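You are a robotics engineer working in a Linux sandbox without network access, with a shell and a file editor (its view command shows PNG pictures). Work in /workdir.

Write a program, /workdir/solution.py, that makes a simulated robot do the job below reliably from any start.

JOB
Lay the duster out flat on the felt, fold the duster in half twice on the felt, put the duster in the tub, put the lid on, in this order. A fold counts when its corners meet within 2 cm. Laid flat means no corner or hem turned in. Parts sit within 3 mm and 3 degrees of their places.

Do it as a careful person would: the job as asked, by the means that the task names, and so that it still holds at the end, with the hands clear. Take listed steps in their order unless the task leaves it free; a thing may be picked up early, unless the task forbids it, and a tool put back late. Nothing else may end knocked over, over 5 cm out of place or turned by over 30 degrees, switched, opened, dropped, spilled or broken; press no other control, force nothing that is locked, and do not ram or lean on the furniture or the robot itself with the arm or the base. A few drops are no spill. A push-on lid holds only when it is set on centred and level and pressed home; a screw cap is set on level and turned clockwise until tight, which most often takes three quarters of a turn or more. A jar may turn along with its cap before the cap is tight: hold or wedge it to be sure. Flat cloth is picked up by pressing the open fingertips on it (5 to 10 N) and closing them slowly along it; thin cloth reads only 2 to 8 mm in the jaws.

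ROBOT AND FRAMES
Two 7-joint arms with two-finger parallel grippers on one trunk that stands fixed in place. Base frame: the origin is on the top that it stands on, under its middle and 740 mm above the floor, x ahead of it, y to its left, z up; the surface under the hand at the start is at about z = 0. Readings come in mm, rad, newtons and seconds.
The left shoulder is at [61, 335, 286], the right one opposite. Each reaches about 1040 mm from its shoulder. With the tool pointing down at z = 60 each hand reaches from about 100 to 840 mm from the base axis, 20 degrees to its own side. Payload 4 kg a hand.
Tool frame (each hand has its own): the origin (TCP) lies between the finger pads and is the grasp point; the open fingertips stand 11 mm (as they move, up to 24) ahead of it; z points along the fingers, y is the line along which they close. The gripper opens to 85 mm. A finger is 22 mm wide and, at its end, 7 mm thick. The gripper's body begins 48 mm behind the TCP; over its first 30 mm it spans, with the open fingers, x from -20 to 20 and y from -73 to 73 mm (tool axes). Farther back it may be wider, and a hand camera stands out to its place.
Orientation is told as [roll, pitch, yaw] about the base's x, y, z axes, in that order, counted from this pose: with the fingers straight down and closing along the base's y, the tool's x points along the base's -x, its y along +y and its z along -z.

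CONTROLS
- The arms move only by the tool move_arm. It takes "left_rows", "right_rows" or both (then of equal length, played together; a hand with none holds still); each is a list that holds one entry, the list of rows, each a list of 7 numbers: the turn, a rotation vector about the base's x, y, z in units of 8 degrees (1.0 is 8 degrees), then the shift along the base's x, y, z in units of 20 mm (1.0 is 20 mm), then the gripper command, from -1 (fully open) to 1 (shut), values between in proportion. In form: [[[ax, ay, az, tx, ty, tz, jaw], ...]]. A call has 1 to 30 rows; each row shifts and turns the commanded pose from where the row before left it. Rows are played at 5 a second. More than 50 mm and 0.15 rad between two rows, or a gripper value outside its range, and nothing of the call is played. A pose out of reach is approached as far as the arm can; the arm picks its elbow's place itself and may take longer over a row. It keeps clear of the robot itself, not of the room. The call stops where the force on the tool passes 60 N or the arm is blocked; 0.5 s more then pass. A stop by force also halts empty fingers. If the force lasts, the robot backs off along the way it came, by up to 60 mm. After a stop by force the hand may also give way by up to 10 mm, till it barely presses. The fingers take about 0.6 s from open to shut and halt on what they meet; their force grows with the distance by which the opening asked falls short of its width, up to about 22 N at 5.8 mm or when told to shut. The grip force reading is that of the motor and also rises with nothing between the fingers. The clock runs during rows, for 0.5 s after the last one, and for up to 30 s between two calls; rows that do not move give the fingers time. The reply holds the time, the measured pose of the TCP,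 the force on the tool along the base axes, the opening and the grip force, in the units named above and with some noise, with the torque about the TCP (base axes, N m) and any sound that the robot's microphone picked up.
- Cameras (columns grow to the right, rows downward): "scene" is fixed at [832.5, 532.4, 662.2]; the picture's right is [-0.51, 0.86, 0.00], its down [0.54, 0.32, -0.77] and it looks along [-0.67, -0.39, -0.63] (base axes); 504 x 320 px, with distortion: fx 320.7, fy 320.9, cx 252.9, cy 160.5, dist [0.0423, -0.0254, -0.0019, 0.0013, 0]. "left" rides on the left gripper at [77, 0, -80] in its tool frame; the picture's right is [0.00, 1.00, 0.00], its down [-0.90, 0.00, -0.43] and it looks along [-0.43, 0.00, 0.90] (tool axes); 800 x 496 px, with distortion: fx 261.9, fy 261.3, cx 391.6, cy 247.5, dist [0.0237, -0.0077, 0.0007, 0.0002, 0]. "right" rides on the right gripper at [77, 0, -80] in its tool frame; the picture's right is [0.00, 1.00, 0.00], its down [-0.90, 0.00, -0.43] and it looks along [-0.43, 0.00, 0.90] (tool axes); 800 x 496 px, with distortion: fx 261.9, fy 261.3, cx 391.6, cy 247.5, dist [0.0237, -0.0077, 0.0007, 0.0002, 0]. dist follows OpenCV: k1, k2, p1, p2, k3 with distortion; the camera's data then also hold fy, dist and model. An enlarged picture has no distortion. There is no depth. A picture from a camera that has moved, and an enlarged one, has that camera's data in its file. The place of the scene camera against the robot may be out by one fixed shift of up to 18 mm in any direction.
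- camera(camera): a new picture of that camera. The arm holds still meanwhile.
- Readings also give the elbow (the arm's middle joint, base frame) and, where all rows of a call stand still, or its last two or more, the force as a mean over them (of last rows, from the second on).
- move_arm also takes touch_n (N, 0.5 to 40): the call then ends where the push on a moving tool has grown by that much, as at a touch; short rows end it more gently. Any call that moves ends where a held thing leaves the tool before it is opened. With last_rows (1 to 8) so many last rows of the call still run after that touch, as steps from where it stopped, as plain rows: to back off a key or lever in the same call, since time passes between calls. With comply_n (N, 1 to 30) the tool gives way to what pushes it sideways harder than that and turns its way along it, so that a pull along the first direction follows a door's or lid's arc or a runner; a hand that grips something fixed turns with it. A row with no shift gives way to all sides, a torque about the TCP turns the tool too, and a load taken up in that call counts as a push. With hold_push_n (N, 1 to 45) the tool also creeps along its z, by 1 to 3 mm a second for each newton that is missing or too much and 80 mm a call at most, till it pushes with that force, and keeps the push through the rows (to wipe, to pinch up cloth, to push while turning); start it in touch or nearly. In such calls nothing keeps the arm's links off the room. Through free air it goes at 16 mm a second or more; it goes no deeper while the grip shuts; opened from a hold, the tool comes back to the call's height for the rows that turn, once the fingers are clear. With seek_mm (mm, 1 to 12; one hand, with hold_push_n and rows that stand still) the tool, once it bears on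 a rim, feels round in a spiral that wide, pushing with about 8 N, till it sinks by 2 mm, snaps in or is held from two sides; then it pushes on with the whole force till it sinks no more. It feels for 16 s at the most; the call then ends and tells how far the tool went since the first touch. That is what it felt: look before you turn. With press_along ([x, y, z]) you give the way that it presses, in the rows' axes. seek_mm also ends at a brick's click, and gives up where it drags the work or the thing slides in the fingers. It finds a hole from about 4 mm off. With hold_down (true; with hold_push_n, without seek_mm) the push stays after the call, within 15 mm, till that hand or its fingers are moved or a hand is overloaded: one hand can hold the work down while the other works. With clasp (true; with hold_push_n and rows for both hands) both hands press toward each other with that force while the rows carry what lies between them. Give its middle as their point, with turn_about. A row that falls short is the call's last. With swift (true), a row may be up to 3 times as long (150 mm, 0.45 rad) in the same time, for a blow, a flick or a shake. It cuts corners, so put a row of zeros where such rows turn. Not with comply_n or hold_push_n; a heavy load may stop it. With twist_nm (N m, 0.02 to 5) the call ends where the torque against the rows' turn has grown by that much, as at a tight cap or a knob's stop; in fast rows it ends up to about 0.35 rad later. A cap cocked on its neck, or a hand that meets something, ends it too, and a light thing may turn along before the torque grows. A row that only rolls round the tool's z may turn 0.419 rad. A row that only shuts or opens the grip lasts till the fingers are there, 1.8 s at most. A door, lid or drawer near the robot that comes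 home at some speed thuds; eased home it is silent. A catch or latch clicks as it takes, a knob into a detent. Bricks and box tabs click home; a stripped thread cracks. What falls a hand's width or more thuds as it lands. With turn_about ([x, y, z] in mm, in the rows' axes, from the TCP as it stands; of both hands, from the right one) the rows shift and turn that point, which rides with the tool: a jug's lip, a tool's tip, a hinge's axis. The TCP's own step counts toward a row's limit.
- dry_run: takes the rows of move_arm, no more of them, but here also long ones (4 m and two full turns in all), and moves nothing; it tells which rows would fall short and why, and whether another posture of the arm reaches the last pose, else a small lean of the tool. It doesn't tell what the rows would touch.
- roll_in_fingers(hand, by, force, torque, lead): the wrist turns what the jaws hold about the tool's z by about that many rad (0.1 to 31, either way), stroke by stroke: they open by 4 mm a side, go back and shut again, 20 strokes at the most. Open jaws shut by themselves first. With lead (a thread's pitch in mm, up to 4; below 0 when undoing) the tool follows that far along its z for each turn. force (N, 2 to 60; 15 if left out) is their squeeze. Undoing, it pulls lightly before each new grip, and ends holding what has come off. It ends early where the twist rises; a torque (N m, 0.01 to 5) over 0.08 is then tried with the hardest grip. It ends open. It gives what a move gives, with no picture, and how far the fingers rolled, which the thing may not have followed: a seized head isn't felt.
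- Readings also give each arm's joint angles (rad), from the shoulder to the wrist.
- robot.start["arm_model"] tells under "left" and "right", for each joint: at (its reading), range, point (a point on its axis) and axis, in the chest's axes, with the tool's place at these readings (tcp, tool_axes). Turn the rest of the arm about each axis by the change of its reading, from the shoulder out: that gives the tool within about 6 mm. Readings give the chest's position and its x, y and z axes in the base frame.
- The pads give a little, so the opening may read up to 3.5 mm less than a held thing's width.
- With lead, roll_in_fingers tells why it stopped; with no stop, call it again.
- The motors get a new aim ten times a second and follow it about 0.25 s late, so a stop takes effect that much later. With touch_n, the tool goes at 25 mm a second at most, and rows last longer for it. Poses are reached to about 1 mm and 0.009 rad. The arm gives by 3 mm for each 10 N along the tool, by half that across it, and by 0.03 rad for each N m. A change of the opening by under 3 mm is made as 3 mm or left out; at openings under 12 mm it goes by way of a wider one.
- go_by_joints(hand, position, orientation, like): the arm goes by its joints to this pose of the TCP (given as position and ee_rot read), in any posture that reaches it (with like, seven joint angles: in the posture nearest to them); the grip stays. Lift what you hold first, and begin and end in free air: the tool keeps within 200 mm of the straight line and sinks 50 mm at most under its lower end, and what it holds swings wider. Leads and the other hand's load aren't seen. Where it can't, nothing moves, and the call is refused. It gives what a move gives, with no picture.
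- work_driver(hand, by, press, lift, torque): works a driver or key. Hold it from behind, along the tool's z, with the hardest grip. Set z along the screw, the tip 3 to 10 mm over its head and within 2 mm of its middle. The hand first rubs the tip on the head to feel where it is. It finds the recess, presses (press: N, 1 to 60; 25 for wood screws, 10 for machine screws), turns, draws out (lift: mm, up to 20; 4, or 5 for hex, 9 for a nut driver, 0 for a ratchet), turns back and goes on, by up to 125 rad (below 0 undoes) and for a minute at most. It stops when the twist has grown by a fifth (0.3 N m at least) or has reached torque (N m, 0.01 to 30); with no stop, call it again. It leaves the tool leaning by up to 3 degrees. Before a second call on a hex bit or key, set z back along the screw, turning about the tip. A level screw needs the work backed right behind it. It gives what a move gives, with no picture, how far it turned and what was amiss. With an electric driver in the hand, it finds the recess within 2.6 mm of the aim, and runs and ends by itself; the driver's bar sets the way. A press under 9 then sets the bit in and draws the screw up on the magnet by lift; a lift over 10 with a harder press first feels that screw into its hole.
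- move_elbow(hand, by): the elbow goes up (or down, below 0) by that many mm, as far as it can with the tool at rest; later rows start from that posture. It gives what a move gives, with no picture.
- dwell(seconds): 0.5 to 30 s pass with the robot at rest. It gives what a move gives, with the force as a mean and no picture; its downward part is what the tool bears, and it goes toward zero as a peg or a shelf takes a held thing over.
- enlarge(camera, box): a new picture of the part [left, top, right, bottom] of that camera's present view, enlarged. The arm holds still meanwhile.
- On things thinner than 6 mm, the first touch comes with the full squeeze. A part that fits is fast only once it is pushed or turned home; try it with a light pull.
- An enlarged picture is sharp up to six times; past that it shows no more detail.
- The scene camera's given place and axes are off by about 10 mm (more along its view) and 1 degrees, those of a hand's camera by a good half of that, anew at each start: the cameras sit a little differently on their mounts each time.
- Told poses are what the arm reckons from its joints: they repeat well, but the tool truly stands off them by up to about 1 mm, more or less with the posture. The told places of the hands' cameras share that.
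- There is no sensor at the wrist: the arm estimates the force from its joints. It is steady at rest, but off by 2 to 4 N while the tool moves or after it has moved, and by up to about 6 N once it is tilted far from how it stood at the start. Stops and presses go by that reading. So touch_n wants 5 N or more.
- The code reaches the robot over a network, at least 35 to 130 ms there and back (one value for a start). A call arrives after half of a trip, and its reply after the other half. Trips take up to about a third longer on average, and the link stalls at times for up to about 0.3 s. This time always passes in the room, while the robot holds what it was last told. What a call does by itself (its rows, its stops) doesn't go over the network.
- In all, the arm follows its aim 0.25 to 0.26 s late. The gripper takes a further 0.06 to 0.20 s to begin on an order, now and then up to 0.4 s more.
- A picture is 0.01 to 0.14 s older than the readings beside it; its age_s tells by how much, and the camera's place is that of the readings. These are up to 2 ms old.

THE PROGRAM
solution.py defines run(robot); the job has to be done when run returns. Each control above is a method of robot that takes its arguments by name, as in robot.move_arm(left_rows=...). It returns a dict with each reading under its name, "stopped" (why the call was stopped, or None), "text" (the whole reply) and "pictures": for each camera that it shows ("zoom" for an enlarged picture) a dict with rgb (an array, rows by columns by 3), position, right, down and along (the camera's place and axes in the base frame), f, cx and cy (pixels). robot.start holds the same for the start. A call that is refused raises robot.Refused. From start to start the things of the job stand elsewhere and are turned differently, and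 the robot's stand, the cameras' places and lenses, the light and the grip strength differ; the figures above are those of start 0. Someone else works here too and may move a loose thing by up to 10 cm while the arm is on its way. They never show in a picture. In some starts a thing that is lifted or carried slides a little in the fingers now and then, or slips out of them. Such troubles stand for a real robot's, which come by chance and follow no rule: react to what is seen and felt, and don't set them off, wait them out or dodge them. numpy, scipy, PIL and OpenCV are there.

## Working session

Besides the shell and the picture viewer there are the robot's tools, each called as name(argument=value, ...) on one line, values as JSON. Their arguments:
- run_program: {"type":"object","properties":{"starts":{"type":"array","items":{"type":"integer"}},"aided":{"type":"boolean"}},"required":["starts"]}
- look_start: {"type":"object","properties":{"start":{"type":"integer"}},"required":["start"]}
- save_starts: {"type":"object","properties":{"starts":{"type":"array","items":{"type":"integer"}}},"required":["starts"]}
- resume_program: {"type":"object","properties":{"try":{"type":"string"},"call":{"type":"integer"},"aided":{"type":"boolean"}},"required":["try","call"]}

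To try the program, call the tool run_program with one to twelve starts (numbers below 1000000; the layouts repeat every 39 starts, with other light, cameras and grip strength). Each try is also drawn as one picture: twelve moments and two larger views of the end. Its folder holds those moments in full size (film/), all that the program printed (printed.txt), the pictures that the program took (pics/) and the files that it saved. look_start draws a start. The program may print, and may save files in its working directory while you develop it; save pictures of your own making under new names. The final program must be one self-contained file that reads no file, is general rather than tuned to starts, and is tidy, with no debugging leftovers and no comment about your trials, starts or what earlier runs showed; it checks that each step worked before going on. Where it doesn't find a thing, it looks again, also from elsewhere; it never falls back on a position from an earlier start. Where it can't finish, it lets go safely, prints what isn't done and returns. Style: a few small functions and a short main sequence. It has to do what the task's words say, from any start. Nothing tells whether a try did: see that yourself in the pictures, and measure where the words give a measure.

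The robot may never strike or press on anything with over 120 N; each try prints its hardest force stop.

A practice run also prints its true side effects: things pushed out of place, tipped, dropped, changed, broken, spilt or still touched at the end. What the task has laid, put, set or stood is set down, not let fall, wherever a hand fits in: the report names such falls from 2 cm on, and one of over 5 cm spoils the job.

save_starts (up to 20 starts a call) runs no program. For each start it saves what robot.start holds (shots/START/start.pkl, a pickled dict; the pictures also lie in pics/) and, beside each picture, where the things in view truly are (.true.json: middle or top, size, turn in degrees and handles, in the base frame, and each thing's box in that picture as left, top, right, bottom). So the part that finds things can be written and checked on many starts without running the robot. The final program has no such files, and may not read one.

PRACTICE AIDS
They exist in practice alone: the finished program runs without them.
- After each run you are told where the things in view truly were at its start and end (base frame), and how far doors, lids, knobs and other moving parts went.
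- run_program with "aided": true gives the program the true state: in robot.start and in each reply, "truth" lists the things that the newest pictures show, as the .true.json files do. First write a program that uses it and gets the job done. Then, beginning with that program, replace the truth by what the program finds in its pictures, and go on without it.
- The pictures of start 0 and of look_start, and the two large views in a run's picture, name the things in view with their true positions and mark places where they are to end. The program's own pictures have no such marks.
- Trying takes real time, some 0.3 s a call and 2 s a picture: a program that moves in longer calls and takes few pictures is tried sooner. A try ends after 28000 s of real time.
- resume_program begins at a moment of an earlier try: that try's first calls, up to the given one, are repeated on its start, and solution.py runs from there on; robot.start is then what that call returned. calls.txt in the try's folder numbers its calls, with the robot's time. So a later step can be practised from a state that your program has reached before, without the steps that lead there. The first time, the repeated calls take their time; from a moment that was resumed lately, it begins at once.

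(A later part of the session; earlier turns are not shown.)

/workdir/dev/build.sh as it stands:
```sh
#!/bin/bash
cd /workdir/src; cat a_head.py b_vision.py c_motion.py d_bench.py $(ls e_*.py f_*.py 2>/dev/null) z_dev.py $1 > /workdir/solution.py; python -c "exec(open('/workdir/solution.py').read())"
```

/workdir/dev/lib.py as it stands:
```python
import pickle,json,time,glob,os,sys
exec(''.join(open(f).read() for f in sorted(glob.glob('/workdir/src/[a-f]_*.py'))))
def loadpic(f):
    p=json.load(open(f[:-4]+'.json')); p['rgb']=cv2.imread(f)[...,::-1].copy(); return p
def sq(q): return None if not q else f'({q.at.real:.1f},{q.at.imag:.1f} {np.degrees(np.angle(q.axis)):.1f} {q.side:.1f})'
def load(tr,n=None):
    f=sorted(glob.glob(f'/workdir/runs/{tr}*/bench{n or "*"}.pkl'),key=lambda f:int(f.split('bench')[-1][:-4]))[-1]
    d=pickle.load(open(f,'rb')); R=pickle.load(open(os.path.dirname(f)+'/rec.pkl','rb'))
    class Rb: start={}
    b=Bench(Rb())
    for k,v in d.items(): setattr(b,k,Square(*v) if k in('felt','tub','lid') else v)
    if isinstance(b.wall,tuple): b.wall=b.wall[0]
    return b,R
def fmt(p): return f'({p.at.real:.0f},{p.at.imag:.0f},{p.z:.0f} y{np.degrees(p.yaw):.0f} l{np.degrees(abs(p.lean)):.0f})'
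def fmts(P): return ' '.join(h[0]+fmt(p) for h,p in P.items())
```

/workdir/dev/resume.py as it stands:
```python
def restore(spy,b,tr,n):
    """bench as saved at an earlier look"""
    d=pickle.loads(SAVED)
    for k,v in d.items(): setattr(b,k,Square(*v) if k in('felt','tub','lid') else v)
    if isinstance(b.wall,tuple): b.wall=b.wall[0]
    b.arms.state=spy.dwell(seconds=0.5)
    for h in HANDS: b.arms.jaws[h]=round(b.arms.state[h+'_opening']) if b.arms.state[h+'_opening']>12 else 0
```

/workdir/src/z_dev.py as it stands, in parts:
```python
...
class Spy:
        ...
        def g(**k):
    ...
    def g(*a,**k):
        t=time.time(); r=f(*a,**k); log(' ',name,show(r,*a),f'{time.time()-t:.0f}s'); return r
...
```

```bash
cd /workdir/dev; cat z1.py multi.py; for f in x1 x2 x3 x4 x5 x6 x7; do echo "#### $f"; cat $f.py | cut -c1-220; done | head -150
```

```text
def state(b,t):
    ring=b.outline(); C=tc(b); q=quad_of(ring); Z=C@[1,1j,0]
    log(t,f'area {area(ring)/297**2:.3f} top',b.robot.truth['duster']['top_z'],'off',[round(min(abs(q-z))) for z in Z],'z',C[:,2].astype(int).tolist(),'n',b.robot.n,out=True); return ring
def turn_over(b,ring,bad):
    quad=quad_of(ring); k=np.argmin(abs(quad-bad)); moves=[]
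    lay=Lay(212,296,63,b.hem.spots)
    for j in (k+1,k+2):
        a,c,d,e=np.roll(quad,-j); ua,uc=unit(e-a),unit(d-c); ac=unit(c-a)
        moves.append((0,Move([Grip(a+80*ua+18*ac,ua),Grip(c+80*uc-18*ac,uc)],unit(ua+uc),lay)))
    move,poses,path=best_move(b,moves); hands=list(poses)
    hover(b,poses,[46]*2,path,ring); pinch(b,poses,7); try_hold(b,hands,46)
    way,path=hang(b,hands,move.ahead,move.lay); b.arms.follow(path[:-2]+[raised(path[-1],9)],25); b.arms.set_jaws(HANDS,18); b.arms.follow([raised(b.arms.poses(),70)],25)
def sweep(b,ring,bad,tip=0.04):
    A=b.arms; c=min(corners_of(ring),key=lambda c:abs(c.at-bad)); Z=tc(b)@[1,1j,0]; k=np.argmin(abs(Z-bad))
    q=quad_of(ring); j=np.argmin(abs(q-bad)); u=unit(unit(q[j-1]-q[j])+unit(q[(j+1)%4]-q[j])); h=along(ring-q[j],u).min(); w=min(2*h+12,80)
    log('sweep h',round(h),out=True)
    _,P=pinch_stances(b,[Grip(q[j]+u*(2*h+18),u)])[0]; (hand,p),=P.items(); P={hand:p._replace(lean=p.lean-tip*u)}
    hover(b,P,[0],()); own(b,hand,'over',(290,190,490,340)); A.follow([{hand:backed_off(P[hand],25)}],20); A.feel([P],5,6)
    A.rub({hand:-u*w/2},w,5,4); own(b,hand,'swept',(290,190,490,340)); A.follow([raised(A.poses([hand]),70)],25); own(b,hand,'after',(290,190,490,340))
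def round_at(b,ring,bad):
    moves=[(d,m) for d,m in spreading_moves(ring,b.drape,b.hem,[]) if len(m.grips)==2 and min(abs(g.at-bad) for g in m.grips)<70]
    spread(b,ring,moves)
def test(spy,b):
    restore(spy,b,0,0); k=BAD[KEY[0]]; ring=state(b,'start'); plan_lays(b); bad=lambda:tc(b)[k]@[1,1j,0]
    turn_over(b,ring,bad()); ring=state(b,'turned')
    sweep(b,ring,bad()); ring=state(b,'swept')
    round_at(b,ring,bad()); ring=state(b,'round')
    smooth(b,ring); ring=state(b,'smoothed')
BAD={'093_start3/164':3,'093_start10/101':1}
# multi.py harness.py 'params' TRY/N ... : build a program that resumes from any of these moments
import sys,subprocess,pickle
h,par,pts=sys.argv[1],sys.argv[2],sys.argv[3:]
S={}
for p in pts:
    tr,n=p.split('/'); n,_,bn=n.partition(':'); S[p]=(open(f'/workdir/runs/{tr}/bench{bn or n}.pkl','rb').read(),[l for l in open(f'/workdir/runs/{tr}/calls.txt') if l.split()[0].rstrip(':.')==n][0])
import re
T={k:(v[0],float(re.search(r't\s*=?\s*([0-9.]+)',v[1]).group(1)) if re.search(r'\bt\s*=?\s*([0-9.]+)',v[1]) else float(re.findall(r'[0-9]+\.[0-9]+',v[1])[0])) for k,v in S.items()}
print({k:v[1] for k,v in T.items()})
tail=f'POINTS={T!r}\n'+open('/workdir/dev/resume.py').read().replace("d=pickle.loads(SAVED)","t=spy.dwell(seconds=0.5)['t']; key=min(POINTS,key=lambda k:abs(POINTS[k][1]-t)); KEY[:]=[key]; d=pickle.loads(POINTS[key][0]); log(key,t)")+'KEY=[]\nLIMIT=5000\n'+open('/workdir/dev/common.py').read()+open('/workdir/dev/'+h).read()+'\n'+par+'\n'
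open('/tmp/res_tail.py','w').write(tail); subprocess.run(['/workdir/dev/build.sh','/tmp/res_tail.py'])
#### x1
class Strip:
    """frame of the folded strip: u along (the way it will be drawn), s toward the spine"""
    def __init__(S,b,ring,way,names,O=22-28j):
        S.b=b; S.O=O; q=hem_first(quad_of(ring),way); S.q=q
        S.s=1j*unit(q[1]-q[0]); S.hem=q[:2].mean(); S.spine=S.hem+S.s*along(q[2:].mean()-S.hem,S.s); S.names=list(names); S.c=(S.hem+S.spine)/2
    def plan(S,ins,want=None,spots=None):
        b=S.b; spots=spots or spots_for(b,HALF,HALF,lambda m,w:abs(np.angle((b.tub.at-m)/w))/4)
        cost,P,S.u,S.middle,S.way=fold_plans(b,[crease_grips(S.q,*ins)],spots,want)[0]
        S.H,S.P=list(P); S.setu(S.u); log('plan',round(cost,1),fmts(P),out=True); return touching(P)
    def setu(S,u):
        S.u=u; C=tc(S.b)@[1,1j,0]; S.top=along(C-S.c,S.u)<0; S.sg=np.sign(along(S.s,1j*S.u))
        S.N=[('T' if S.top[i] else 'B')+S.names[i] for i in range(4)]
    def st(S,t,pic=None,way=None,at=None):
        b=S.b; A=b.arms
        if pic: snap(b,t,*( (pic[0]+S.O,)+pic[1:]))
        else: b.robot.camera(camera='scene')
        C=tc(b); Z=C@[1,1j,0]; Q=(Z-(Z.mean() if at is None else at))/(way or S.u)
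        log(t,' '.join(f"{S.N[i]}({Q[i].real:.0f},{S.sg*Q[i].imag:.0f},z{C[i,2]:.0f})" for i in np.argsort(S.N)[::-1]),'adj',max(meet(b.robot)[:4]),'max',max(meet(b.robot)),[A.state[h+'_opening'] for h in (S.H,S.P)],out=
def hem_first(q,way): return np.roll(q,2) if along(q[:2].mean()-q.mean(),way)>0 else q
def land(b,P,F=8):
    A=b.arms; A.follow([{h:backed_off(p,22) for h,p in P.items()}],20); A.feel([{h:backed_off(p,1) for h,p in P.items()}],5,F)
def shut(b,h,to=0,step=6):
    A=b.arms; n=int(abs(A.jaws[h]-to)//step)+1
    A.play({h:[[0]*6+[1-2*w/OPEN] for w in np.r_[np.linspace(A.jaws[h],to,n+1)[1:],to]]}); A.jaws[h]=to
def mv(b,path,step=20): A=b.arms; return A.play(A.rows(path,step,0.14))
def test(spy,b):
    restore(spy,b,0,0); ring=b.outline(); A=b.arms
    S=Strip(b,ring,np.exp(1j*np.radians(15.4)),'iooi'); P=S.plan((14,8)); H,SP=S.H,S.P
    A.jaws.update({H:60,SP:46}); b.go({h:backed_off(p,70) for h,p in P.items()})
    S.st('before',at=S.hem)
    land(b,{SP:P[SP]}); A.rub({SP:0},0,7,6); S.st('pinched',at=S.hem)
    p=P[SP]._replace(at=A.pose(SP).at)
    for z in (40,75,110):
        mv(b,[{SP:p._replace(z=z)}],15); S.st(f'up{z}',(S.c,400,40),at=S.hem); own(b,H,f'o{z}',(200,130,580,400))
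#### x2
class Strip:
    """frame of the folded strip: u along (the way it will be drawn), s toward the spine"""
    def __init__(S,b,ring,way,names,O=22-28j):
        S.b=b; S.O=O; q=hem_first(quad_of(ring),way); S.q=q
        S.s=1j*unit(q[1]-q[0]); S.hem=q[:2].mean(); S.spine=S.hem+S.s*along(q[2:].mean()-S.hem,S.s); S.names=list(names); S.c=(S.hem+S.spine)/2
    def plan(S,ins,want=None,spots=None):
        b=S.b; spots=spots or spots_for(b,HALF,HALF,lambda m,w:abs(np.angle((b.tub.at-m)/w))/4)
        cost,P,S.u,S.middle,S.way=fold_plans(b,[crease_grips(S.q,*ins)],spots,want)[0]
        S.H,S.P=list(P); S.setu(S.u); log('plan',round(cost,1),fmts(P),out=True); return touching(P)
    def setu(S,u):
        S.u=u; C=tc(S.b)@[1,1j,0]; S.top=along(C-S.c,S.u)<0; S.sg=np.sign(along(S.s,1j*S.u))
        S.N=[('T' if S.top[i] else 'B')+S.names[i] for i in range(4)]
    def st(S,t,pic=None,way=None,at=None):
        b=S.b; A=b.arms
        if pic: snap(b,t,*( (pic[0]+S.O,)+pic[1:]))
        else: b.robot.camera(camera='scene')
        C=tc(b); Z=C@[1,1j,0]; Q=(Z-(Z.mean() if at is None else at))/(way or S.u)
        log(t,' '.join(f"{S.N[i]}({Q[i].real:.0f},{S.sg*Q[i].imag:.0f},z{C[i,2]:.0f})" for i in np.argsort(S.N)[::-1]),'adj',max(meet(b.robot)[:4]),'max',max(meet(b.robot)),[A.state[h+'_opening'] for h in (S.H,S.P)],out=
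def hem_first(q,way): return np.roll(q,2) if along(q[:2].mean()-q.mean(),way)>0 else q
def land(b,P,F=8):
    A=b.arms; A.follow([{h:backed_off(p,22) for h,p in P.items()}],20); A.feel([{h:backed_off(p,1) for h,p in P.items()}],5,F)
def shut(b,h,to=0,step=6):
    A=b.arms; n=int(abs(A.jaws[h]-to)//step)+1
    A.play({h:[[0]*6+[1-2*w/OPEN] for w in np.r_[np.linspace(A.jaws[h],to,n+1)[1:],to]]}); A.jaws[h]=to
def mv(b,path,step=20): A=b.arms; return A.play(A.rows(path,step,0.14))
def ridge_fold(b,S,PR):
    A=b.arms; P=S.plan(PR['ins'],PR.get('want')); H,SP=S.H,S.P
    P={h:p._replace(at=p.at-S.u*PR.get('bias',0)) for h,p in P.items()}
    A.jaws.update({H:PR['wh'],SP:PR['ws']}); b.go({h:backed_off(p,70) for h,p in P.items()})
    S.st('before',at=S.hem)
    A.follow([{H:backed_off(P[H],PR['hover'])}],20)
    land(b,{SP:P[SP]}); A.rub({SP:0},0,PR['F'],6)
    P[SP]=P[SP]._replace(at=A.pose(SP).at)
    mv(b,[{SP:P[SP]._replace(z=PR['up'],at=P[SP].at-S.s*PR['in'])}],15); S.st('up',(S.c,300,30),at=S.hem); own(b,H,'up',(290,180,490,330))
    shut(b,H); S.st('shut',at=S.hem); own(b,H,'shut',(290,180,490,330))
    held={H:P[H]._replace(at=A.pose(H).at),SP:P[SP]}
    held[SP]=held[SP]._replace(at=held[SP].at+S.s*PR['out'])
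    path=fold_path(held,S.u,S.middle,S.way)
    path=[{h:p._replace(z=max(3,p.z-PR['low']*(h==H))) for h,p in stop.items()} for stop in path]
    A.follow(path[:4],25); S.st('hang',(middle_of(A.poses()),400,110),S.way)
    A.follow(path[4:],20); S.st('taut',None,S.way)
    A.set_jaws(HANDS,18); A.follow([raised(A.poses(),70)],25); b.duster=S.middle; ring=b.outline(); S.st('free',(ring.mean(),260,10),S.way)
    log('WAY',np.degrees(np.angle(S.way)),S.N,b.robot.n,out=True); return ring
def test(spy,b):
    restore(spy,b,0,0); ring=b.outline(); A=b.arms
    S=Strip(b,ring,np.exp(1j*np.radians(WAY)),NM); ridge_fold(b,S,PR)
#### x3
class Strip:
    """frame of the folded strip: u along (the way it will be drawn), s toward the spine"""
    def __init__(S,b,ring,way,names,O=22-28j):
        S.b=b; S.O=O; q=hem_first(quad_of(ring),way); S.q=q
        S.s=1j*unit(q[1]-q[0]); S.hem=q[:2].mean(); S.spine=S.hem+S.s*along(q[2:].mean()-S.hem,S.s); S.names=list(names); S.c=(S.hem+S.spine)/2
    def plan(S,ins,want=None,spots=None):
        b=S.b; spots=spots or spots_for(b,HALF,HALF,lambda m,w:abs(np.angle((b.tub.at-m)/w))/4)
        cost,P,S.u,S.middle,S.way=fold_plans(b,[crease_grips(S.q,*ins)],spots,want)[0]
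        S.H,S.P=list(P); S.setu(S.u); log('plan',round(cost,1),fmts(P),out=True); return touching(P)
    def setu(S,u):
        S.u=u; C=tc(S.b)@[1,1j,0]; S.top=along(C-S.c,S.u)<0; S.sg=np.sign(along(S.s,1j*S.u))
        S.N=[('T' if S.top[i] else 'B')+S.names[i] for i in range(4)]
    def st(S,t,pic=None,way=None,at=None):
        b=S.b; A=b.arms
        if pic: snap(b,t,*( (pic[0]+S.O,)+pic[1:]))
        else: b.robot.camera(camera='scene')
        C=tc(b); Z=C@[1,1j,0]; Q=(Z-(Z.mean() if at is None else at))/(way or S.u)
        log(t,' '.join(f"{S.N[i]}({Q[i].real:.0f},{S.sg*Q[i].imag:.0f},z{C[i,2]:.0f})" for i in np.argsort(S.N)[::-1]),'adj',max(meet(b.robot)[:4]),'max',max(meet(b.robot)),[A.state[h+'_opening'] for h in (S.H,S.P)],out=
def hem_first(q,way): return np.roll(q,2) if along(q[:2].mean()-q.mean(),way)>0 else q
def land(b,P,F=8):
    A=b.arms; A.follow([{h:backed_off(p,22) for h,p in P.items()}],20); A.feel([{h:backed_off(p,1) for h,p in P.items()}],5,F)
def shut(b,h,to=0,step=6):
    A=b.arms; n=int(abs(A.jaws[h]-to)//step)+1
    A.play({h:[[0,0,0,0.006*(-1)**k,0,0,1-2*w/OPEN] for k,w in enumerate(np.r_[np.linspace(A.jaws[h],to,n+1)[1:],to,to])]}); A.jaws[h]=to
def mv(b,path,step=20): A=b.arms; return A.play(A.rows(path,step,0.14))
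def lay_path(held,ahead,middle,way,stops):
    end,turn=middle+way*62,np.angle(way/ahead); start,above=middle_of(held),end+way*stops[0][0]; top=stops[0][1]
    return [carried(held,start+(above-start)*sh,turn*sh,z) for sh,z in ((0,100),(0,top),(0.5,top))]+[carried(held,end+way*s,turn,z) for s,z in stops]
def ridge_fold(b,S,PR):
    A=b.arms; P=S.plan(PR['ins'],PR.get('want')); H,SP=S.H,S.P; V=PR.get('V',1)
    P={h:p._replace(at=p.at-S.u*PR.get('bias',0)) for h,p in P.items()}
    A.jaws.update({H:PR['wh'],SP:PR['ws']}); b.go({h:backed_off(p,70) for h,p in P.items()})
    if V: S.st('before',at=S.hem)
    A.follow([{H:backed_off(P[H],PR['hover'])}],20)
    land(b,{SP:P[SP]}); A.rub({SP:0},0,PR['F'],6)
    P[SP]=P[SP]._replace(at=A.pose(SP).at)
    mv(b,[{SP:P[SP]._replace(z=PR['up'],at=P[SP].at-S.s*PR['pull'])}],15)
    shut(b,H,PR['half'])
    mv(b,[{SP:P[SP]._replace(z=PR['hover']+PR['low'])}],15)
    shut(b,H); S.st('shut',at=S.hem)
    if V: own(b,H,'shut',(290,180,490,330))
    held={H:P[H]._replace(at=A.pose(H).at),SP:P[SP]._replace(at=P[SP].at+S.s*PR['out'])}
    path=lay_path(held,S.u,S.middle,S.way,PR['lay'])
    path=[{h:p._replace(z=max(4,p.z-PR['low']*(h==H))) for h,p in stop.items()} for stop in path]
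    A.follow(path[:4],25); S.st('hang',(middle_of(A.poses()),330,100),S.way)
    k=4
    for j in PR.get('looks',()):
        A.follow(path[k:4+j],PR['step']); k=4+j; S.st(f'lay{j}',(middle_of(A.poses())-S.way*30,330,50),S.way)
    A.follow(path[k:],PR['step']); S.st('taut',None,S.way)
    A.set_jaws(HANDS,18); A.follow([raised(A.poses(),70)],25); b.duster=S.middle; ring=b.outline(); S.st('free',(ring.mean(),260,10),S.way)
    log('WAY',np.degrees(np.angle(S.way)),S.N,b.robot.n,out=True); return ring
def test(spy,b):
    restore(spy,b,0,0); ring=b.outline(); A=b.arms
    S=Strip(b,ring,np.exp(1j*np.radians(WAY)),NM); ridge_fold(b,S,PR)
LAY=((-215,160),(-205,125),(-140,100),(-75,65),(-25,28),(0,14))
#### x4
class Strip:
    """frame of the folded strip: u along (the way it will be drawn), s toward the spine"""
    def __init__(S,b,ring,way,names,O=22-28j):
        S.b=b; S.O=O; q=hem_first(quad_of(ring),way); S.q=q
        S.s=1j*unit(q[1]-q[0]); S.hem=q[:2].mean(); S.spine=S.hem+S.s*along(q[2:].mean()-S.hem,S.s); S.names=list(names); S.c=(S.hem+S.spine)/2
    def plan(S,ins,want=None,spots=None):
        b=S.b; spots=spots or spots_for(b,HALF,HALF,lambda m,w:abs(np.angle((b.tub.at-m)/w))/4)
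        cost,P,S.u,S.middle,S.way=fold_plans(b,[crease_grips(S.q,*ins)],spots,want)[0]
        S.H,S.P=list(P); S.setu(S.u); log('plan',round(cost,1),fmts(P),out=True); return touching(P)
    def setu(S,u):
        S.u=u; C=tc(S.b)@[1,1j,0]; S.top=along(C-S.c,S.u)<0; S.sg=np.sign(along(S.s,1j*S.u))
```

```bash
cd /workdir/dev; for f in y2 y3 y4 y5 h11 k common resume; do echo "#### $f"; cat $f.py | cut -c1-250; done
```

```text
#### y2
def test(spy,b):
    restore(spy,b,0,0); A=b.arms; ring=b.outline(); q=quad_of(ring); Z=tc(b)@[1,1j,0]; m=ring.mean(); U=[unit(m-q[np.argmin(abs(q-z))]) for z in Z]
    def look(t,k):
        ring=b.outline(); C=tc(b); Z=C@[1,1j,0]; u=U[k]; near=ring[abs(along(ring-Z[k],1j*u))<5]; e=near[np.argmin(along(near,u))]
        log(t,k,f'flap {along(Z[k]-e,u):.0f} z{C[k,2]:.0f} diag {abs(Z[k]-Z[(k+2)%4]):.0f} open',b.robot.truth['duster']['lies_open'],out=True); REC[-1]['tag']=t; save(); return e,u
    last=None
    for k,op,d,by,F in OPS:
        if k!=last: e,u=look('before',k)
        last=k; c,P=pinch_stances(b,[Grip(e+u*d,u)])[0]; (h,p),=P.items()
        if op=='rub':
            hover(b,P,[0],()); A.follow([{h:backed_off(p,20)}],20); A.feel([P],5,6); A.rub({h:u*by},0,F,4)
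        if op=='open':
            hover(b,P,[by],()); pinch(b,P,F); A.follow([raised(A.poses([h]),25)],10); A.set_jaws([h],30)
        A.follow([raised(A.poses([h]),70)],25); e,u=look(f'{op}{d},{by},{F}',k)
#### y3
def close(b,k,t,way=None,lean=0):
    at=tc(b)[k]@[1,1j,0]; v=b.look_down(at,60); b.robot.camera(camera='scene'); at=tc(b)[k]@[1,1j,0]
    h=min(HANDS,key=lambda h:abs(b.arms.pose(h).at-at)); v=b.picture(h); r=v.rays(np.array([at]),2)[0]; p=v.picture; u,w=p['cx']+p['f']*r[0]/r[2],p['cy']+p['f']*r[1]/r[2]; s=p['f']*55/r[2]
    own(b,h,f'{t}{k}',[int(max(0,u-s)),int(max(0,w-s*.75)),int(min(800,u+s)),int(min(496,w+s*.75))])
def test(spy,b):
    restore(spy,b,0,0); A=b.arms; ring=b.outline(); plan_lays(b); Z=tc(b)@[1,1j,0]; m=ring.mean(); O=22-28j
    q=quad_of(ring); a,c=[q[np.argmin(abs(q-Z[k]))] for k in (0,3)]; e=unit(c-a); ahead=1j*e*np.sign(along(a-m,1j*e))
    grips=[Grip(a+e*45-ahead*30,-ahead),Grip(c-e*45-ahead*30,-ahead)]
    cost,P=pinch_stances(b,grips)[0]; log(fmts(P),cost); hover(b,P,[46,46],()); pinch(b,P,7); H=A.poses(); mid=middle_of(H)
    A.follow([carried(H,mid,0,100),carried(H,m,0,300),carried(H,m+ahead*70,0,320)],25); b.robot.camera(camera='scene'); log(tc(b).tolist(),out=True)
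    for k in (1,3): C=tc(b)[k]; snap(b,f'hang{k}',C[0]+1j*C[1]+O,170,C[2])
    A.follow([carried(H,m-ahead*s,0,z) for s,z in ((-70,265),(-10,235),(70,135),(160,30),(175,12))],25); A.set_jaws(HANDS,30); A.follow([raised(A.poses(),80)])
    ring=b.outline(); log(tc(b).tolist(),spy.n,out=True)
    for k in (1,3): close(b,k,'flipped')
#### y4
def close(b,k,t,h=None):
    if not h: b.robot.camera(camera='scene'); b.look_down(tc(b)[k]@[1,1j,0],70); h=min(HANDS,key=lambda h:abs(b.arms.pose(h).at-tc(b)[k]@[1,1j,0]))
    v=b.picture(h); at=tc(b)[k]@[1,1j,0]; r=v.rays(np.array([at]),2)[0]; p=v.picture; u,w=p['cx']+p['f']*r[0]/r[2],p['cy']+p['f']*r[1]/r[2]; s=p['f']*60/r[2]
    own(b,h,f'{t}_{k}',[int(max(0,u-s)),int(max(0,w-s*.75)),int(min(800,u+s)),int(min(496,w+s*.75))])
    C=tc(b); log(t,k,'z',C[k,2],'sides',[round(np.linalg.norm(C[k]-C[(k+j)%4])) for j in (1,3,2)],out=True)
def test(spy,b):
    restore(spy,b,0,0); A=b.arms; ring=b.outline(); last=None
    for k,op,d,by,F,ang in OPS:
        Z=tc(b)@[1,1j,0]; u=unit(Z[(k+2)%4]-Z[k])*np.exp(1j*ang); tip=Z[k]
        c,P=pinch_stances(b,[Grip(tip+u*d,u)])[0]; (h,p),=P.items()
        def down(W): hover(b,P,[W],()); A.follow([{h:backed_off(p,25)}],20); A.feel([P],5,6)
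        if op=='press': down(0); A.rub({h:u*by},0,F,4)
        if op=='hump': down(by); A.rub({h:0},ang*0+PR.get('to',10),F,4); A.follow([raised(A.poses([h]),15)],10); close(b,k,'held',h); A.set_jaws([h],25)
        if op=='doze': down(by); A.rub({h:u*(by-PR.get('to',10))/2},PR.get('to',10),F,4); close(b,k,'held',h); A.rub({h:-u*(by-PR.get('to',10))/2},by,F,2)
        if op=='iron': down(0); A.rub({h:-u*by/2},by,F,4); A.state=spy.dwell(seconds=PR['t'].pop(0)); log(A.state[h+'_contact_force'],A.pose(h).z,out=True)
        if op=='skim':
            down(0); A.rub({h:0},0,3,0); z=A.pose(h).z; p=A.pose(h); A.follow([{h:p._replace(z=z+PR['gap'])}]); A.follow([{h:p._replace(z=z+PR['gap'],at=p.at-u*by)}],5); log('z',z,A.pose(h).z,out=True); close(b,k,'skimmed',h)
            A.rub({h:0},0,F,0); A.state=spy.dwell(seconds=PR['t'].pop(0))
        if op=='spread': down(0); A.rub({h:-u*by/2},by,F,4)
        A.follow([raised(A.poses([h]),70)],25); A.follow([{h:A.pose(h)._replace(at=tip+30*np.exp(1j*A.pose(h).yaw))}]); close(b,k,f'{op}{d},{by}',h)
PR={}
#### y5
def close(b,k,t,h):
    v=b.picture(h); at=tc(b)[k]@[1,1j,0]; r=v.rays(np.array([at]),2)[0]; p=v.picture; u,w=p['cx']+p['f']*r[0]/r[2],p['cy']+p['f']*r[1]/r[2]; s=p['f']*60/r[2]
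    own(b,h,f'{t}_{k}',[int(max(0,u-s)),int(max(0,w-s*.75)),int(min(800,u+s)),int(min(496,w+s*.75))])
    C=tc(b); log(t,k,'z',C[k,2],'sides',[round(np.linalg.norm(C[k]-C[(k+j)%4])) for j in (1,3,2)],out=True)
def test(spy,b):
    restore(spy,b,0,0); A=b.arms; ring=b.outline(); k=PR['k']; Z=tc(b)@[1,1j,0]; q=quad_of(ring); c=q[np.argmin(abs(q-Z[k]))]; u=unit(ring.mean()-c)
    cost,P=min((stances(b,{h:Pose(at,0,wound(h,at,np.angle(u*t)),0j) for h,at,t in zip(hs,(c+u*60,c+u*230),ts)}) for hs in permutations(HANDS) for ts in product((1j,-1j),QUARTERS)),key=cost_of)
    h,g=P; p=P[h]; log(cost,fmts(P),out=True); hover(b,P,[0,0],())
    def show(t): A.follow([{h:p._replace(z=60,at=c+u*15+30*np.exp(1j*p.yaw))}],25); close(b,k,t,h)
    show('before'); A.follow([{g:backed_off(P[g],16)}]); A.feel([{g:P[g]}],5,6); A.play({g:[[0]*6+[1]]*4},hold_push_n=10,hold_down=True)
    for a,e,F,t in OPS:
        s=p._replace(at=c+u*a); A.follow([{h:backed_off(s,30)},{h:backed_off(s,14)}],25); A.feel([{h:s}],5,5); A.rub({h:-u*(a-e)},0,F,2)
        if t: A.state=spy.dwell(seconds=t)
        log(' F',A.state[h+'_contact_force'][2],A.state[g+'_contact_force'][2],out=True); A.follow([raised(A.poses([h]),40)],25); show(f'{a}to{e}F{F}t{t}')
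    A.state=spy.dwell(seconds=10); close(b,k,'later',h)
#### h11
def fold_x(b,ring,creases,spots,PR,tag):
    A=b.arms; O=PR.get('O',22-28j); PITCH[0]=PR['pitch']
    plans=fold_plans(b,creases,spots,PR.get('want'))
    cost,P,ahead,middle,way=plans[0]
    P={h:p._replace(at=p.at-ahead*PR['bias']) for h,p in touching(P).items()}
    path=fold_path(P,ahead,middle,way)
    log(tag,round(cost,1),fmts(P),'->',fmts(path[-1]),out=True)
    C=tc(b)@[1,1j,0]; top=along(C-middle_of(P),ahead)<0
    def st(t,way,pic=None):
        if pic and tag=='B': snap(b,tag+t,*pic)
        else: b.robot.camera(camera='scene')
        C=tc(b); Z=C@[1,1j,0]; Q=(Z-Z.mean())/way
        if t in('taut','before') or tag=='A' and t!='free': return
        log(tag,t,' '.join(f"{'T' if top[i] else 'B'}{NAME[i]}({Q[i].real:.0f},{Q[i].imag:.0f},z{C[i,2]:.0f})" for i in sorted(range(4),key=lambda i:(not top[i],NAME[i]))),'meet',meet(b.robot)[:4],max(meet(b.robot)),[A.state[h+'_opening'] for h in HA
    st('before',ahead)
    for k,ws in enumerate(PR['w']):
        if k: A.set_jaws(HANDS,14); A.follow([{h:backed_off(p,12) for h,p in P.items()}],10)
        A.jaws.update(zip(P,ws))
        if k: A.play({h:[[0]*6+[1-2*A.jaws[h]/OPEN]]*2 for h in P})
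        else: b.go({h:backed_off(p,70) for h,p in P.items()},path); A.follow([{h:backed_off(p,22) for h,p in P.items()}],20)
        A.feel([{h:backed_off(p,1) for h,p in P.items()}],5,8)
        A.rub({h:0 for h in P},0,PR['F'],6); st('pinched',ahead)
        if k<len(PR['w'])-1: own(b,list(P)[0],'first',(310,200,470,320))
    own(b,list(P)[0],'p',(310,200,470,320))
    path=fold_path({h:p._replace(at=A.pose(h).at) for h,p in P.items()},ahead,middle,way)
    A.follow(path[:4],25); st('hang',way,(middle_of(A.poses())+O,400,110)); own(b,list(P)[0],'h',(310,200,470,320))
    A.follow(path[4:],20); st('taut',way)
    A.set_jaws(HANDS,18); A.follow([raised(A.poses(),70)],25); b.duster=middle; ring=b.outline(); st('free',way,(ring.mean()+O,300,10))
    for i in range(4): NAME[i]='o' if top[i] else 'i'
    return way,ring
NAME=['']*4
def hem_first(q,way): return np.roll(q,2) if along(q[:2].mean()-q.mean(),way)>0 else q
#### k
class Strip:
    """frame of the folded strip: u along (the way it will be drawn), s toward the spine"""
    def __init__(S,b,ring,way,names,O=22-28j):
        S.b=b; S.O=O; q=hem_first(quad_of(ring),way); S.q=q
        S.s=1j*unit(q[1]-q[0]); S.hem=q[:2].mean(); S.spine=S.hem+S.s*along(q[2:].mean()-S.hem,S.s); S.names=list(names); S.c=(S.hem+S.spine)/2
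    def plan(S,ins,want=None,spots=None):
        b=S.b; spots=spots or spots_for(b,HALF,HALF,lambda m,w:abs(np.angle((b.tub.at-m)/w))/4)
        cost,P,S.u,S.middle,S.way=fold_plans(b,[crease_grips(S.q,*ins)],spots,want)[0]
        S.H,S.P=list(P); S.setu(S.u); log('plan',round(cost,1),fmts(P),out=True); return touching(P)
    def setu(S,u):
        S.u=u; C=tc(S.b)@[1,1j,0]; S.top=along(C-S.c,S.u)<0; S.sg=np.sign(along(S.s,1j*S.u))
        S.N=[('T' if S.top[i] else 'B')+S.names[i] for i in range(4)]
    def st(S,t,pic=None,way=None,at=None):
        b=S.b; A=b.arms
        if pic: snap(b,t,*( (pic[0]+S.O,)+pic[1:]))
        else: b.robot.camera(camera='scene')
        C=tc(b); Z=C@[1,1j,0]; Q=(Z-(Z.mean() if at is None else at))/(way or S.u)
        log(t,' '.join(f"{S.N[i]}({Q[i].real:.0f},{S.sg*Q[i].imag:.0f},z{C[i,2]:.0f})" for i in np.argsort(S.N)[::-1]),'adj',max(meet(b.robot)[:4]),'max',max(meet(b.robot)),[A.state[h+'_opening'] for h in (S.H,S.P)],out=True)
def hem_first(q,way): return np.roll(q,2) if along(q[:2].mean()-q.mean(),way)>0 else q
def land(b,P,F=8):
    A=b.arms; A.follow([{h:backed_off(p,22) for h,p in P.items()}],20); A.feel([{h:backed_off(p,1) for h,p in P.items()}],5,F)
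def shut(b,h,to=0,step=6):
    A=b.arms; n=int(abs(A.jaws[h]-to)//step)+1
    A.play({h:[[0,0,0,0.006*(-1)**k,0,0,1-2*w/OPEN] for k,w in enumerate(np.r_[np.linspace(A.jaws[h],to,n+1)[1:],to,to])]}); A.jaws[h]=to
def mv(b,path,step=20): A=b.arms; return A.play(A.rows(path,step,0.14))
#### common
def meet(spy):
    d=spy.truth.get('duster')
    if d: C=np.array(d['own_corners']); return [round(np.linalg.norm(C[i]-C[j])) for i,j in ((0,1),(1,2),(2,3),(3,0),(0,2),(1,3))]
K=[0]
def snap(b,tag,at,size=330,z=20):
    p=b.robot.start.get('pictures',{}).get('scene') or SCENE.get('p') or SCENE.setdefault('p',b.robot.camera(camera='scene')['pictures']['scene'])
    d=xyz(at,z)-p['position']; r=d@p['along']; u=p['cx']+p['f']*(d@p['right'])/r; v=p['cy']+p['f']*(d@p['down'])/r; h=p['f']*size/r/2
    im=b.robot.enlarge(camera='scene',box=[int(max(0,u-h)),int(max(0,v-h*.66)),int(min(504,u+h)),int(min(320,v+h*.66))])['pictures']['zoom']['rgb']
    K[0]+=1; cv2.imwrite(f'x{K[0]:02d}_{tag}.png',np.asarray(im)[...,::-1])
SCENE={}
def rel(b,way,tag):
    """true corners in the frame of the way, from the hands' middle"""
    d=b.robot.truth.get('duster'); C=np.array(d['own_corners']); P=(C[:,0]+1j*C[:,1]); m=P.mean(); Q=(P-m)/way
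    log(tag,'along',np.round(Q.real).astype(int).tolist(),'across',np.round(Q.imag).astype(int).tolist(),'z',C[:,2].astype(int).tolist(),'max',max(meet(b.robot)),out=True)
def tc(b): return np.array(b.robot.truth['duster']['own_corners'])
def own(b,hand,tag,box=(330,215,450,325)):
    im=b.robot.enlarge(camera=hand,box=list(box))['pictures']['zoom']['rgb']; K[0]+=1
    im=np.clip(255*(np.asarray(im)/255.)**0.6,0,255).astype(np.uint8); cv2.imwrite(f'x{K[0]:02d}_{tag}.png',im[...,::-1])
def land(b,P,F=8):
    A=b.arms; A.follow([{h:backed_off(p,22) for h,p in P.items()}],20); A.feel([{h:backed_off(p,1) for h,p in P.items()}],5,F)
#### resume
def restore(spy,b,tr,n):
    """bench as saved at an earlier look"""
    d=pickle.loads(SAVED)
    for k,v in d.items(): setattr(b,k,Square(*v) if k in('felt','tub','lid') else v)
    if isinstance(b.wall,tuple): b.wall=b.wall[0]
    b.arms.state=spy.dwell(seconds=0.5)
    for h in HANDS: b.arms.jaws[h]=round(b.arms.state[h+'_opening']) if b.arms.state[h+'_opening']>12 else 0
```

```bash
cd /workdir; W=420 C=4 H=190 python dev/rec.py 096 6:9-12,10:11-14; grep -a -E "folded|ridge|best_fold" runs/096_start6/log.txt runs/096_start10/log.txt | cut -c1-260; python - <<'E'
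import pickle,numpy as np
for s,ii in ((6,(9,10,11)),(10,(11,12,13))):
    R=pickle.load(open(f'/workdir/runs/096_start{s}/rec.pkl','rb'))
    for i in ii: print(s,i+1,R[i]['truth']['own_corners'],{k:v for k,v in R[i]['truth'].items() if k not in('own_corners','box')})
E
```

```text
runs/096_start6/log.txt:[637]   best_fold l(198,111,0 y-224 l7) r(383,-70,0 y-44 l0) -> l(287,205,11 y-254 l7) r(356,-44,11 y-74 l0) 0s
runs/096_start6/log.txt:[690]   folded? 297 1 n205 len 147 wid 303 way 16 [16, 289, 7, 295, 302, 282]
runs/096_start6/log.txt:[695]   best_fold r(224,53,0 y16 l5) l(329,83,0 y-164 l5) -> r(224,137,11 y-14 l5) l(331,110,11 y-194 l5) 1s
runs/096_start6/log.txt:[761]   ridge [7.2, 2.9] [25, 247, 2, 269, 267, 249]
runs/096_start6/log.txt:[807]   folded? 148 0 n228 len 186 wid 170 way 76 [104, 34, 67, 27, 82, 95]
runs/096_start6/log.txt:[807]   folded? 297 0 n228 len 162 wid 200 way 16 [104, 34, 67, 27, 82, 95]
runs/096_start10/log.txt:[792]   best_fold r(379,-74,0 y-44 l0) l(194,108,0 y-224 l7) -> r(355,-48,11 y-76 l0) l(290,203,11 y-256 l7) 0s
runs/096_start10/log.txt:[853]   folded? 297 1 n269 len 155 wid 303 way 14 [9, 296, 32, 292, 288, 300]
runs/096_start10/log.txt:[857]   best_fold r(209,52,0 y14 l4) l(324,81,0 y-166 l4) -> r(222,138,11 y-16 l4) l(336,106,11 y-196 l4) 1s
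runs/096_start10/log.txt:[923]   ridge [2.9, 2.9] [10, 264, 32, 261, 260, 267]
runs/096_start10/log.txt:[959]   folded? 148 0 n293 len 153 wid 165 way 74 [16, 21, 48, 30, 29, 45]
runs/096_start10/log.txt:[959]   folded? 297 0 n293 len 163 wid 159 way 14 [16, 21, 48, 30, 29, 45]
6 10 [[286.0, 216.0, 12.0], [91.0, 16.0, 10.0], [294.0, -186.0, 4.0], [500.0, 18.0, 1.0]] {'name': 'duster', 'centre': [293.0, 19.0, 2.0], 'corners': [[294.0, -186.0, 4.0], [500.0, 18.0, 1.0], [286.0, 216.0, 12.0], [91.0, 16.0, 10.0]], 'top_z': 12.0, 'lies_open': 0.96}
6 11 [[172.0, 196.0, 1.0], [178.0, 184.0, 10.0], [248.0, -96.0, 6.0], [244.0, -90.0, 4.0]] {'name': 'duster', 'centre': [271.0, 67.0, 3.0], 'corners': [[369.0, -55.0, 15.0], [294.0, 223.0, 10.0], [172.0, 196.0, 1.0], [248.0, -96.0, 6.0]], 'top_z': 22.0, 'lies_open': 0.49}
6 12 [[251.0, -25.0, 1.0], [174.0, 44.0, 6.0], [177.0, 11.0, 1.0], [226.0, -35.0, 1.0]] {'name': 'duster', 'centre': [267.0, 61.0, 7.0], 'corners': [[331.0, -18.0, 14.0], [346.0, 120.0, 5.0], [208.0, 167.0, 5.0], [177.0, 11.0, 1.0]], 'top_z': 33.0, 'lies_open': 0.3}
10 12 [[498.0, 26.0, 1.0], [299.0, -186.0, 3.0], [82.0, 12.0, 1.0], [281.0, 214.0, 1.0]] {'name': 'duster', 'centre': [289.0, 17.0, 2.0], 'corners': [[299.0, -186.0, 3.0], [498.0, 26.0, 1.0], [281.0, 214.0, 1.0], [82.0, 12.0, 1.0]], 'top_z': 7.0, 'lies_open': 0.94}
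10 13 [[238.0, -89.0, 4.0], [237.0, -98.0, 6.0], [156.0, 187.0, 3.0], [186.0, 198.0, 8.0]] {'name': 'duster', 'centre': [267.0, 65.0, 4.0], 'corners': [[367.0, -60.0, 18.0], [299.0, 214.0, 1.0], [156.0, 187.0, 3.0], [237.0, -98.0, 6.0]], 'top_z': 25.0, 'lies_open': 0.51}
10 14 [[186.0, 12.0, 3.0], [171.0, 15.0, 6.0], [169.0, 35.0, 1.0], [215.0, 20.0, 1.0]] {'name': 'duster', 'centre': [264.0, 67.0, 4.0], 'corners': [[309.0, -25.0, 11.0], [353.0, 114.0, 15.0], [203.0, 157.0, 13.0], [171.0, 15.0, 6.0]], 'top_z': 24.0, 'lies_open': 0.28}
```

View /workdir/view/m.png

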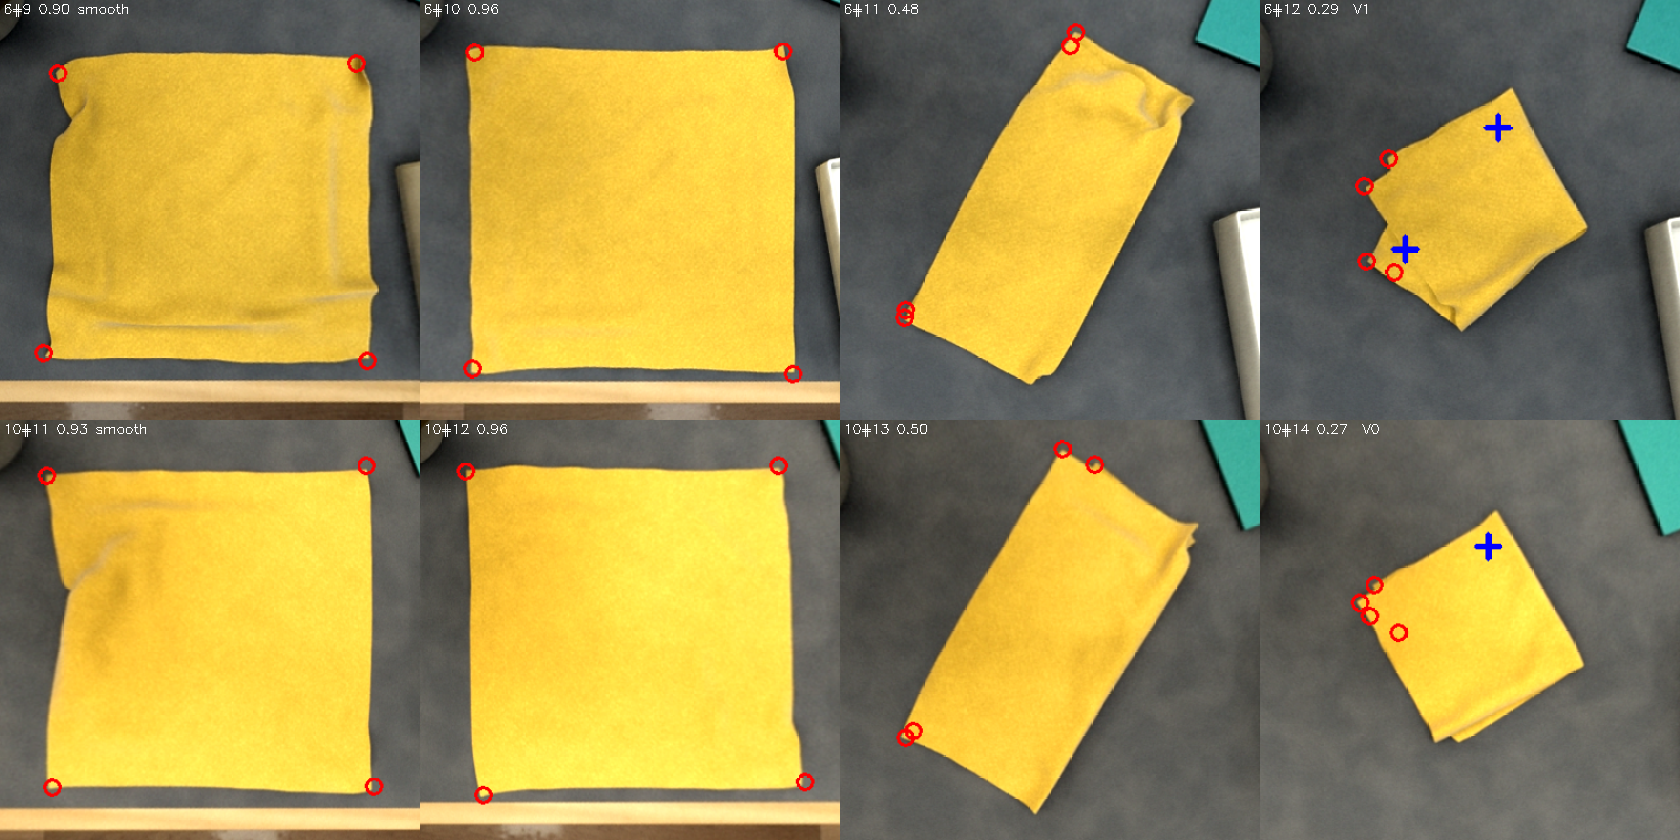

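```bash
cd /workdir; ls runs/096_start10/pics | tail -60 | tr '\n' ' '; python - <<'E'
import cv2,glob,numpy as np
out=[]
for s,n in ((10,269),(10,293),(6,205),(6,228)):
    fs=[f for f in glob.glob(f'/workdir/runs/096_start{s}/pics/*zoom*.png')]
    f=min(fs,key=lambda f:abs(int(f.split('/')[-1].split('_')[0])-n)); print(f)
    im=cv2.imread(f); g=im[...,1].astype(np.float32); m=(im[...,2].astype(int)-im[...,0]>110)
    ys,xs=np.nonzero(m); cy,cx=int(np.median(ys)),int(np.median(xs))
    e=np.clip((g-np.median(g[m]))*6+128,0,255).astype(np.uint8)
    e=cv2.copyMakeBorder(e,300,300,300,300,0)[cy+300-200:cy+300+200,cx+300-200:cx+300+200]; out.append(cv2.resize(e,(700,700),interpolation=cv2.INTER_CUBIC)); print(im.shape)
cv2.imwrite('view/m.png',np.vstack([np.hstack(out[:2]),np.hstack(out[2:])]))
E
```

```text
017_zoom.json 017_zoom.png 021_zoom.json 021_zoom.png 028_zoom.json 028_zoom.png 058_zoom.json 058_zoom.png 061_zoom.json 061_zoom.png 086_zoom.json 086_zoom.png 110_zoom.json 110_zoom.png 134_zoom.json 134_zoom.png 137_left.json 137_left.png 145_zoom.json 145_zoom.png 177_zoom.json 177_zoom.png 180_left.json 180_left.png 181_right.json 181_right.png 199_zoom.json 199_zoom.png 221_zoom.json 221_zoom.png 227_right.json 227_right.png 235_zoom.json 235_zoom.png 265_zoom.json 265_zoom.png 295_zoom.json 295_zoom.png 298_right.json 298_right.png 299_left.json 299_left.png 311_zoom.json 311_zoom.png 316_right.json 316_right.png 317_left.json 317_left.png 327_scene.json 327_scene.png 337_zoom.json 337_zoom.png 356_zoom.json 356_zoom.png 377_zoom.json 377_zoom.png 398_zoom.json 398_zoom.png 420_zoom.json 420_zoom.png /workdir/runs/096_start10/pics/265_zoom.png
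(499, 800, 3)
/workdir/runs/096_start10/pics/295_zoom.png
(499, 800, 3)
/workdir/runs/096_start6/pics/191_zoom.png
(499, 800, 3)
/workdir/runs/096_start6/pics/224_zoom.png
(499, 800, 3)
```

```bash
cd /workdir; ls runs/096_start6/pics | grep zoom.png | tr '\n' ' '; cat > dev/enh.py <<'E'
import cv2,glob,numpy as np,sys,os
out=[]; H=int(os.environ.get('H',180))
for f in sys.argv[1:]:
    im=cv2.imread(f); g=im[...,1].astype(np.float32); m=(im[...,2].astype(int)-im[...,0]>110)
    ys,xs=np.nonzero(m); cy,cx=int(np.median(ys)),int(np.median(xs))
    e=np.clip((g-np.median(g[m]))*5+128,0,255).astype(np.uint8)
    e=cv2.copyMakeBorder(e,300,300,300,300,0)[cy+300-H:cy+300+H,cx+300-H:cx+300+H]; out.append(cv2.resize(e,(600,600),interpolation=cv2.INTER_CUBIC))
cv2.imwrite('/workdir/view/m.png',np.hstack(out))
E
python dev/enh.py runs/096_start10/pics/311_zoom.png runs/096_start10/pics/337_zoom.png runs/096_start6/pics/233_zoom.png
```

```text
017_zoom.png 031_zoom.png 037_zoom.png 051_zoom.png 072_zoom.png 097_zoom.png 121_zoom.png 144_zoom.png 156_zoom.png 180_zoom.png 191_zoom.png 224_zoom.png 241_zoom.png 266_zoom.png 289_zoom.png 292_zoom.png [ WARN:0@0.062] global loadsave.cpp:275 findDecoder imread_('runs/096_start6/pics/233_zoom.png'): can't open/read file: check file path/integrity
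Traceback (most recent call last):
  File "/workdir/dev/enh.py", line 4, in <module>
    im=cv2.imread(f); g=im[...,1].astype(np.float32); m=(im[...,2].astype(int)-im[...,0]>110)
                        ~~^^^^^^^
TypeError: 'NoneType' object is not subscriptable
```

```bash
cd /workdir; python dev/enh.py runs/096_start10/pics/311_zoom.png runs/096_start10/pics/337_zoom.png runs/096_start6/pics/241_zoom.png
```

```text
(no output)
```

View /workdir/view/m.png

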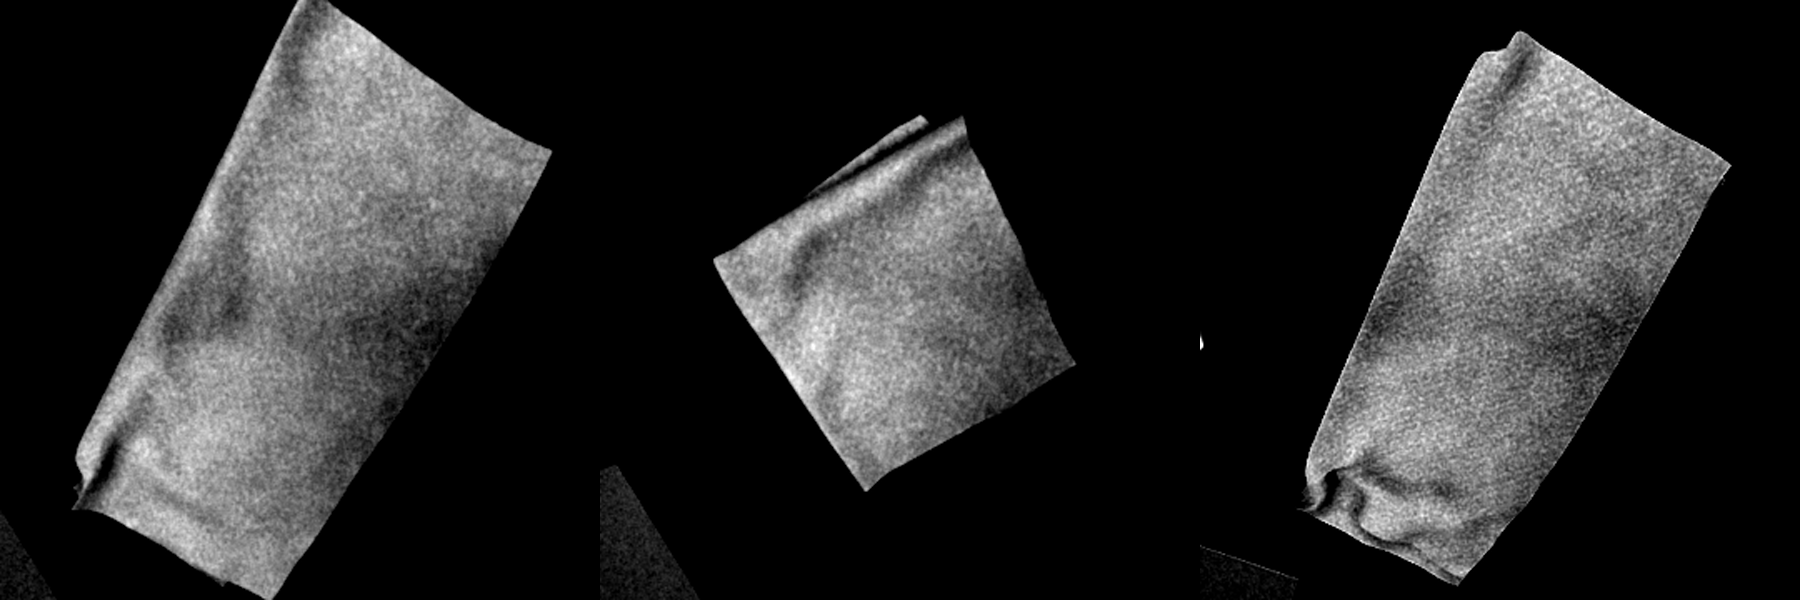

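```bash
cd /workdir; cat runs/094_start3/printed.txt | cut -c1-200; cat runs/095_start10/printed.txt | cut -c1-200; W=300 C=6 python dev/rec.py 094 3; cp view/m.png view/m1.png; W=300 C=6 python dev/rec.py 095 10; python -c "
import cv2,numpy as np
cv2.imwrite('/workdir/view/m.png',np.vstack([cv2.imread('/workdir/view/m1.png'),cv2.imread('/workdir/view/m.png')]))"
```

```text
[433] start area 0.891 top 24.0 off [6, 5, 3, 33] z [1, 1, 1, 1] n 5
[500] turned area 0.618 top 26.0 off [62, 76, 6, 9] z [7, 2, 9, 17] n 21
[500] sweep h 3
[515] swept area 0.619 top 26.0 off [68, 73, 5, 6] z [8, 2, 9, 14] n 33
[576] round area 0.929 top 18.0 off [6, 11, 6, 22] z [7, 16, 9, 11] n 52
[628] smoothed area 0.960 top 10.0 off [2, 3, 4, 11] z [4, 9, 8, 10] n 79
[628] end t 465.3 calls 79 [(0.89), (0.62), (0.62), (0.93), (0.96)]
[266] start area 0.939 top 14.0 off [6, 36, 16, 5] z [10, 1, 13, 10] n 5
[347] turned area 0.662 top 25.0 off [92, 34, 12, 65] z [5, 16, 5, 8] n 21
[347] sweep h 20
[372] swept area 0.665 top 25.0 off [93, 15, 13, 66] z [5, 16, 5, 8] n 33
[450] round area 0.952 top 23.0 off [10, 24, 6, 3] z [4, 23, 10, 8] n 53
[492] smoothed area 0.955 top 16.0 off [6, 25, 4, 8] z [5, 16, 10, 6] n 68
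[492] end t 329.6 calls 68 [(0.94), (0.66), (0.67), (0.95), (0.96)]
```

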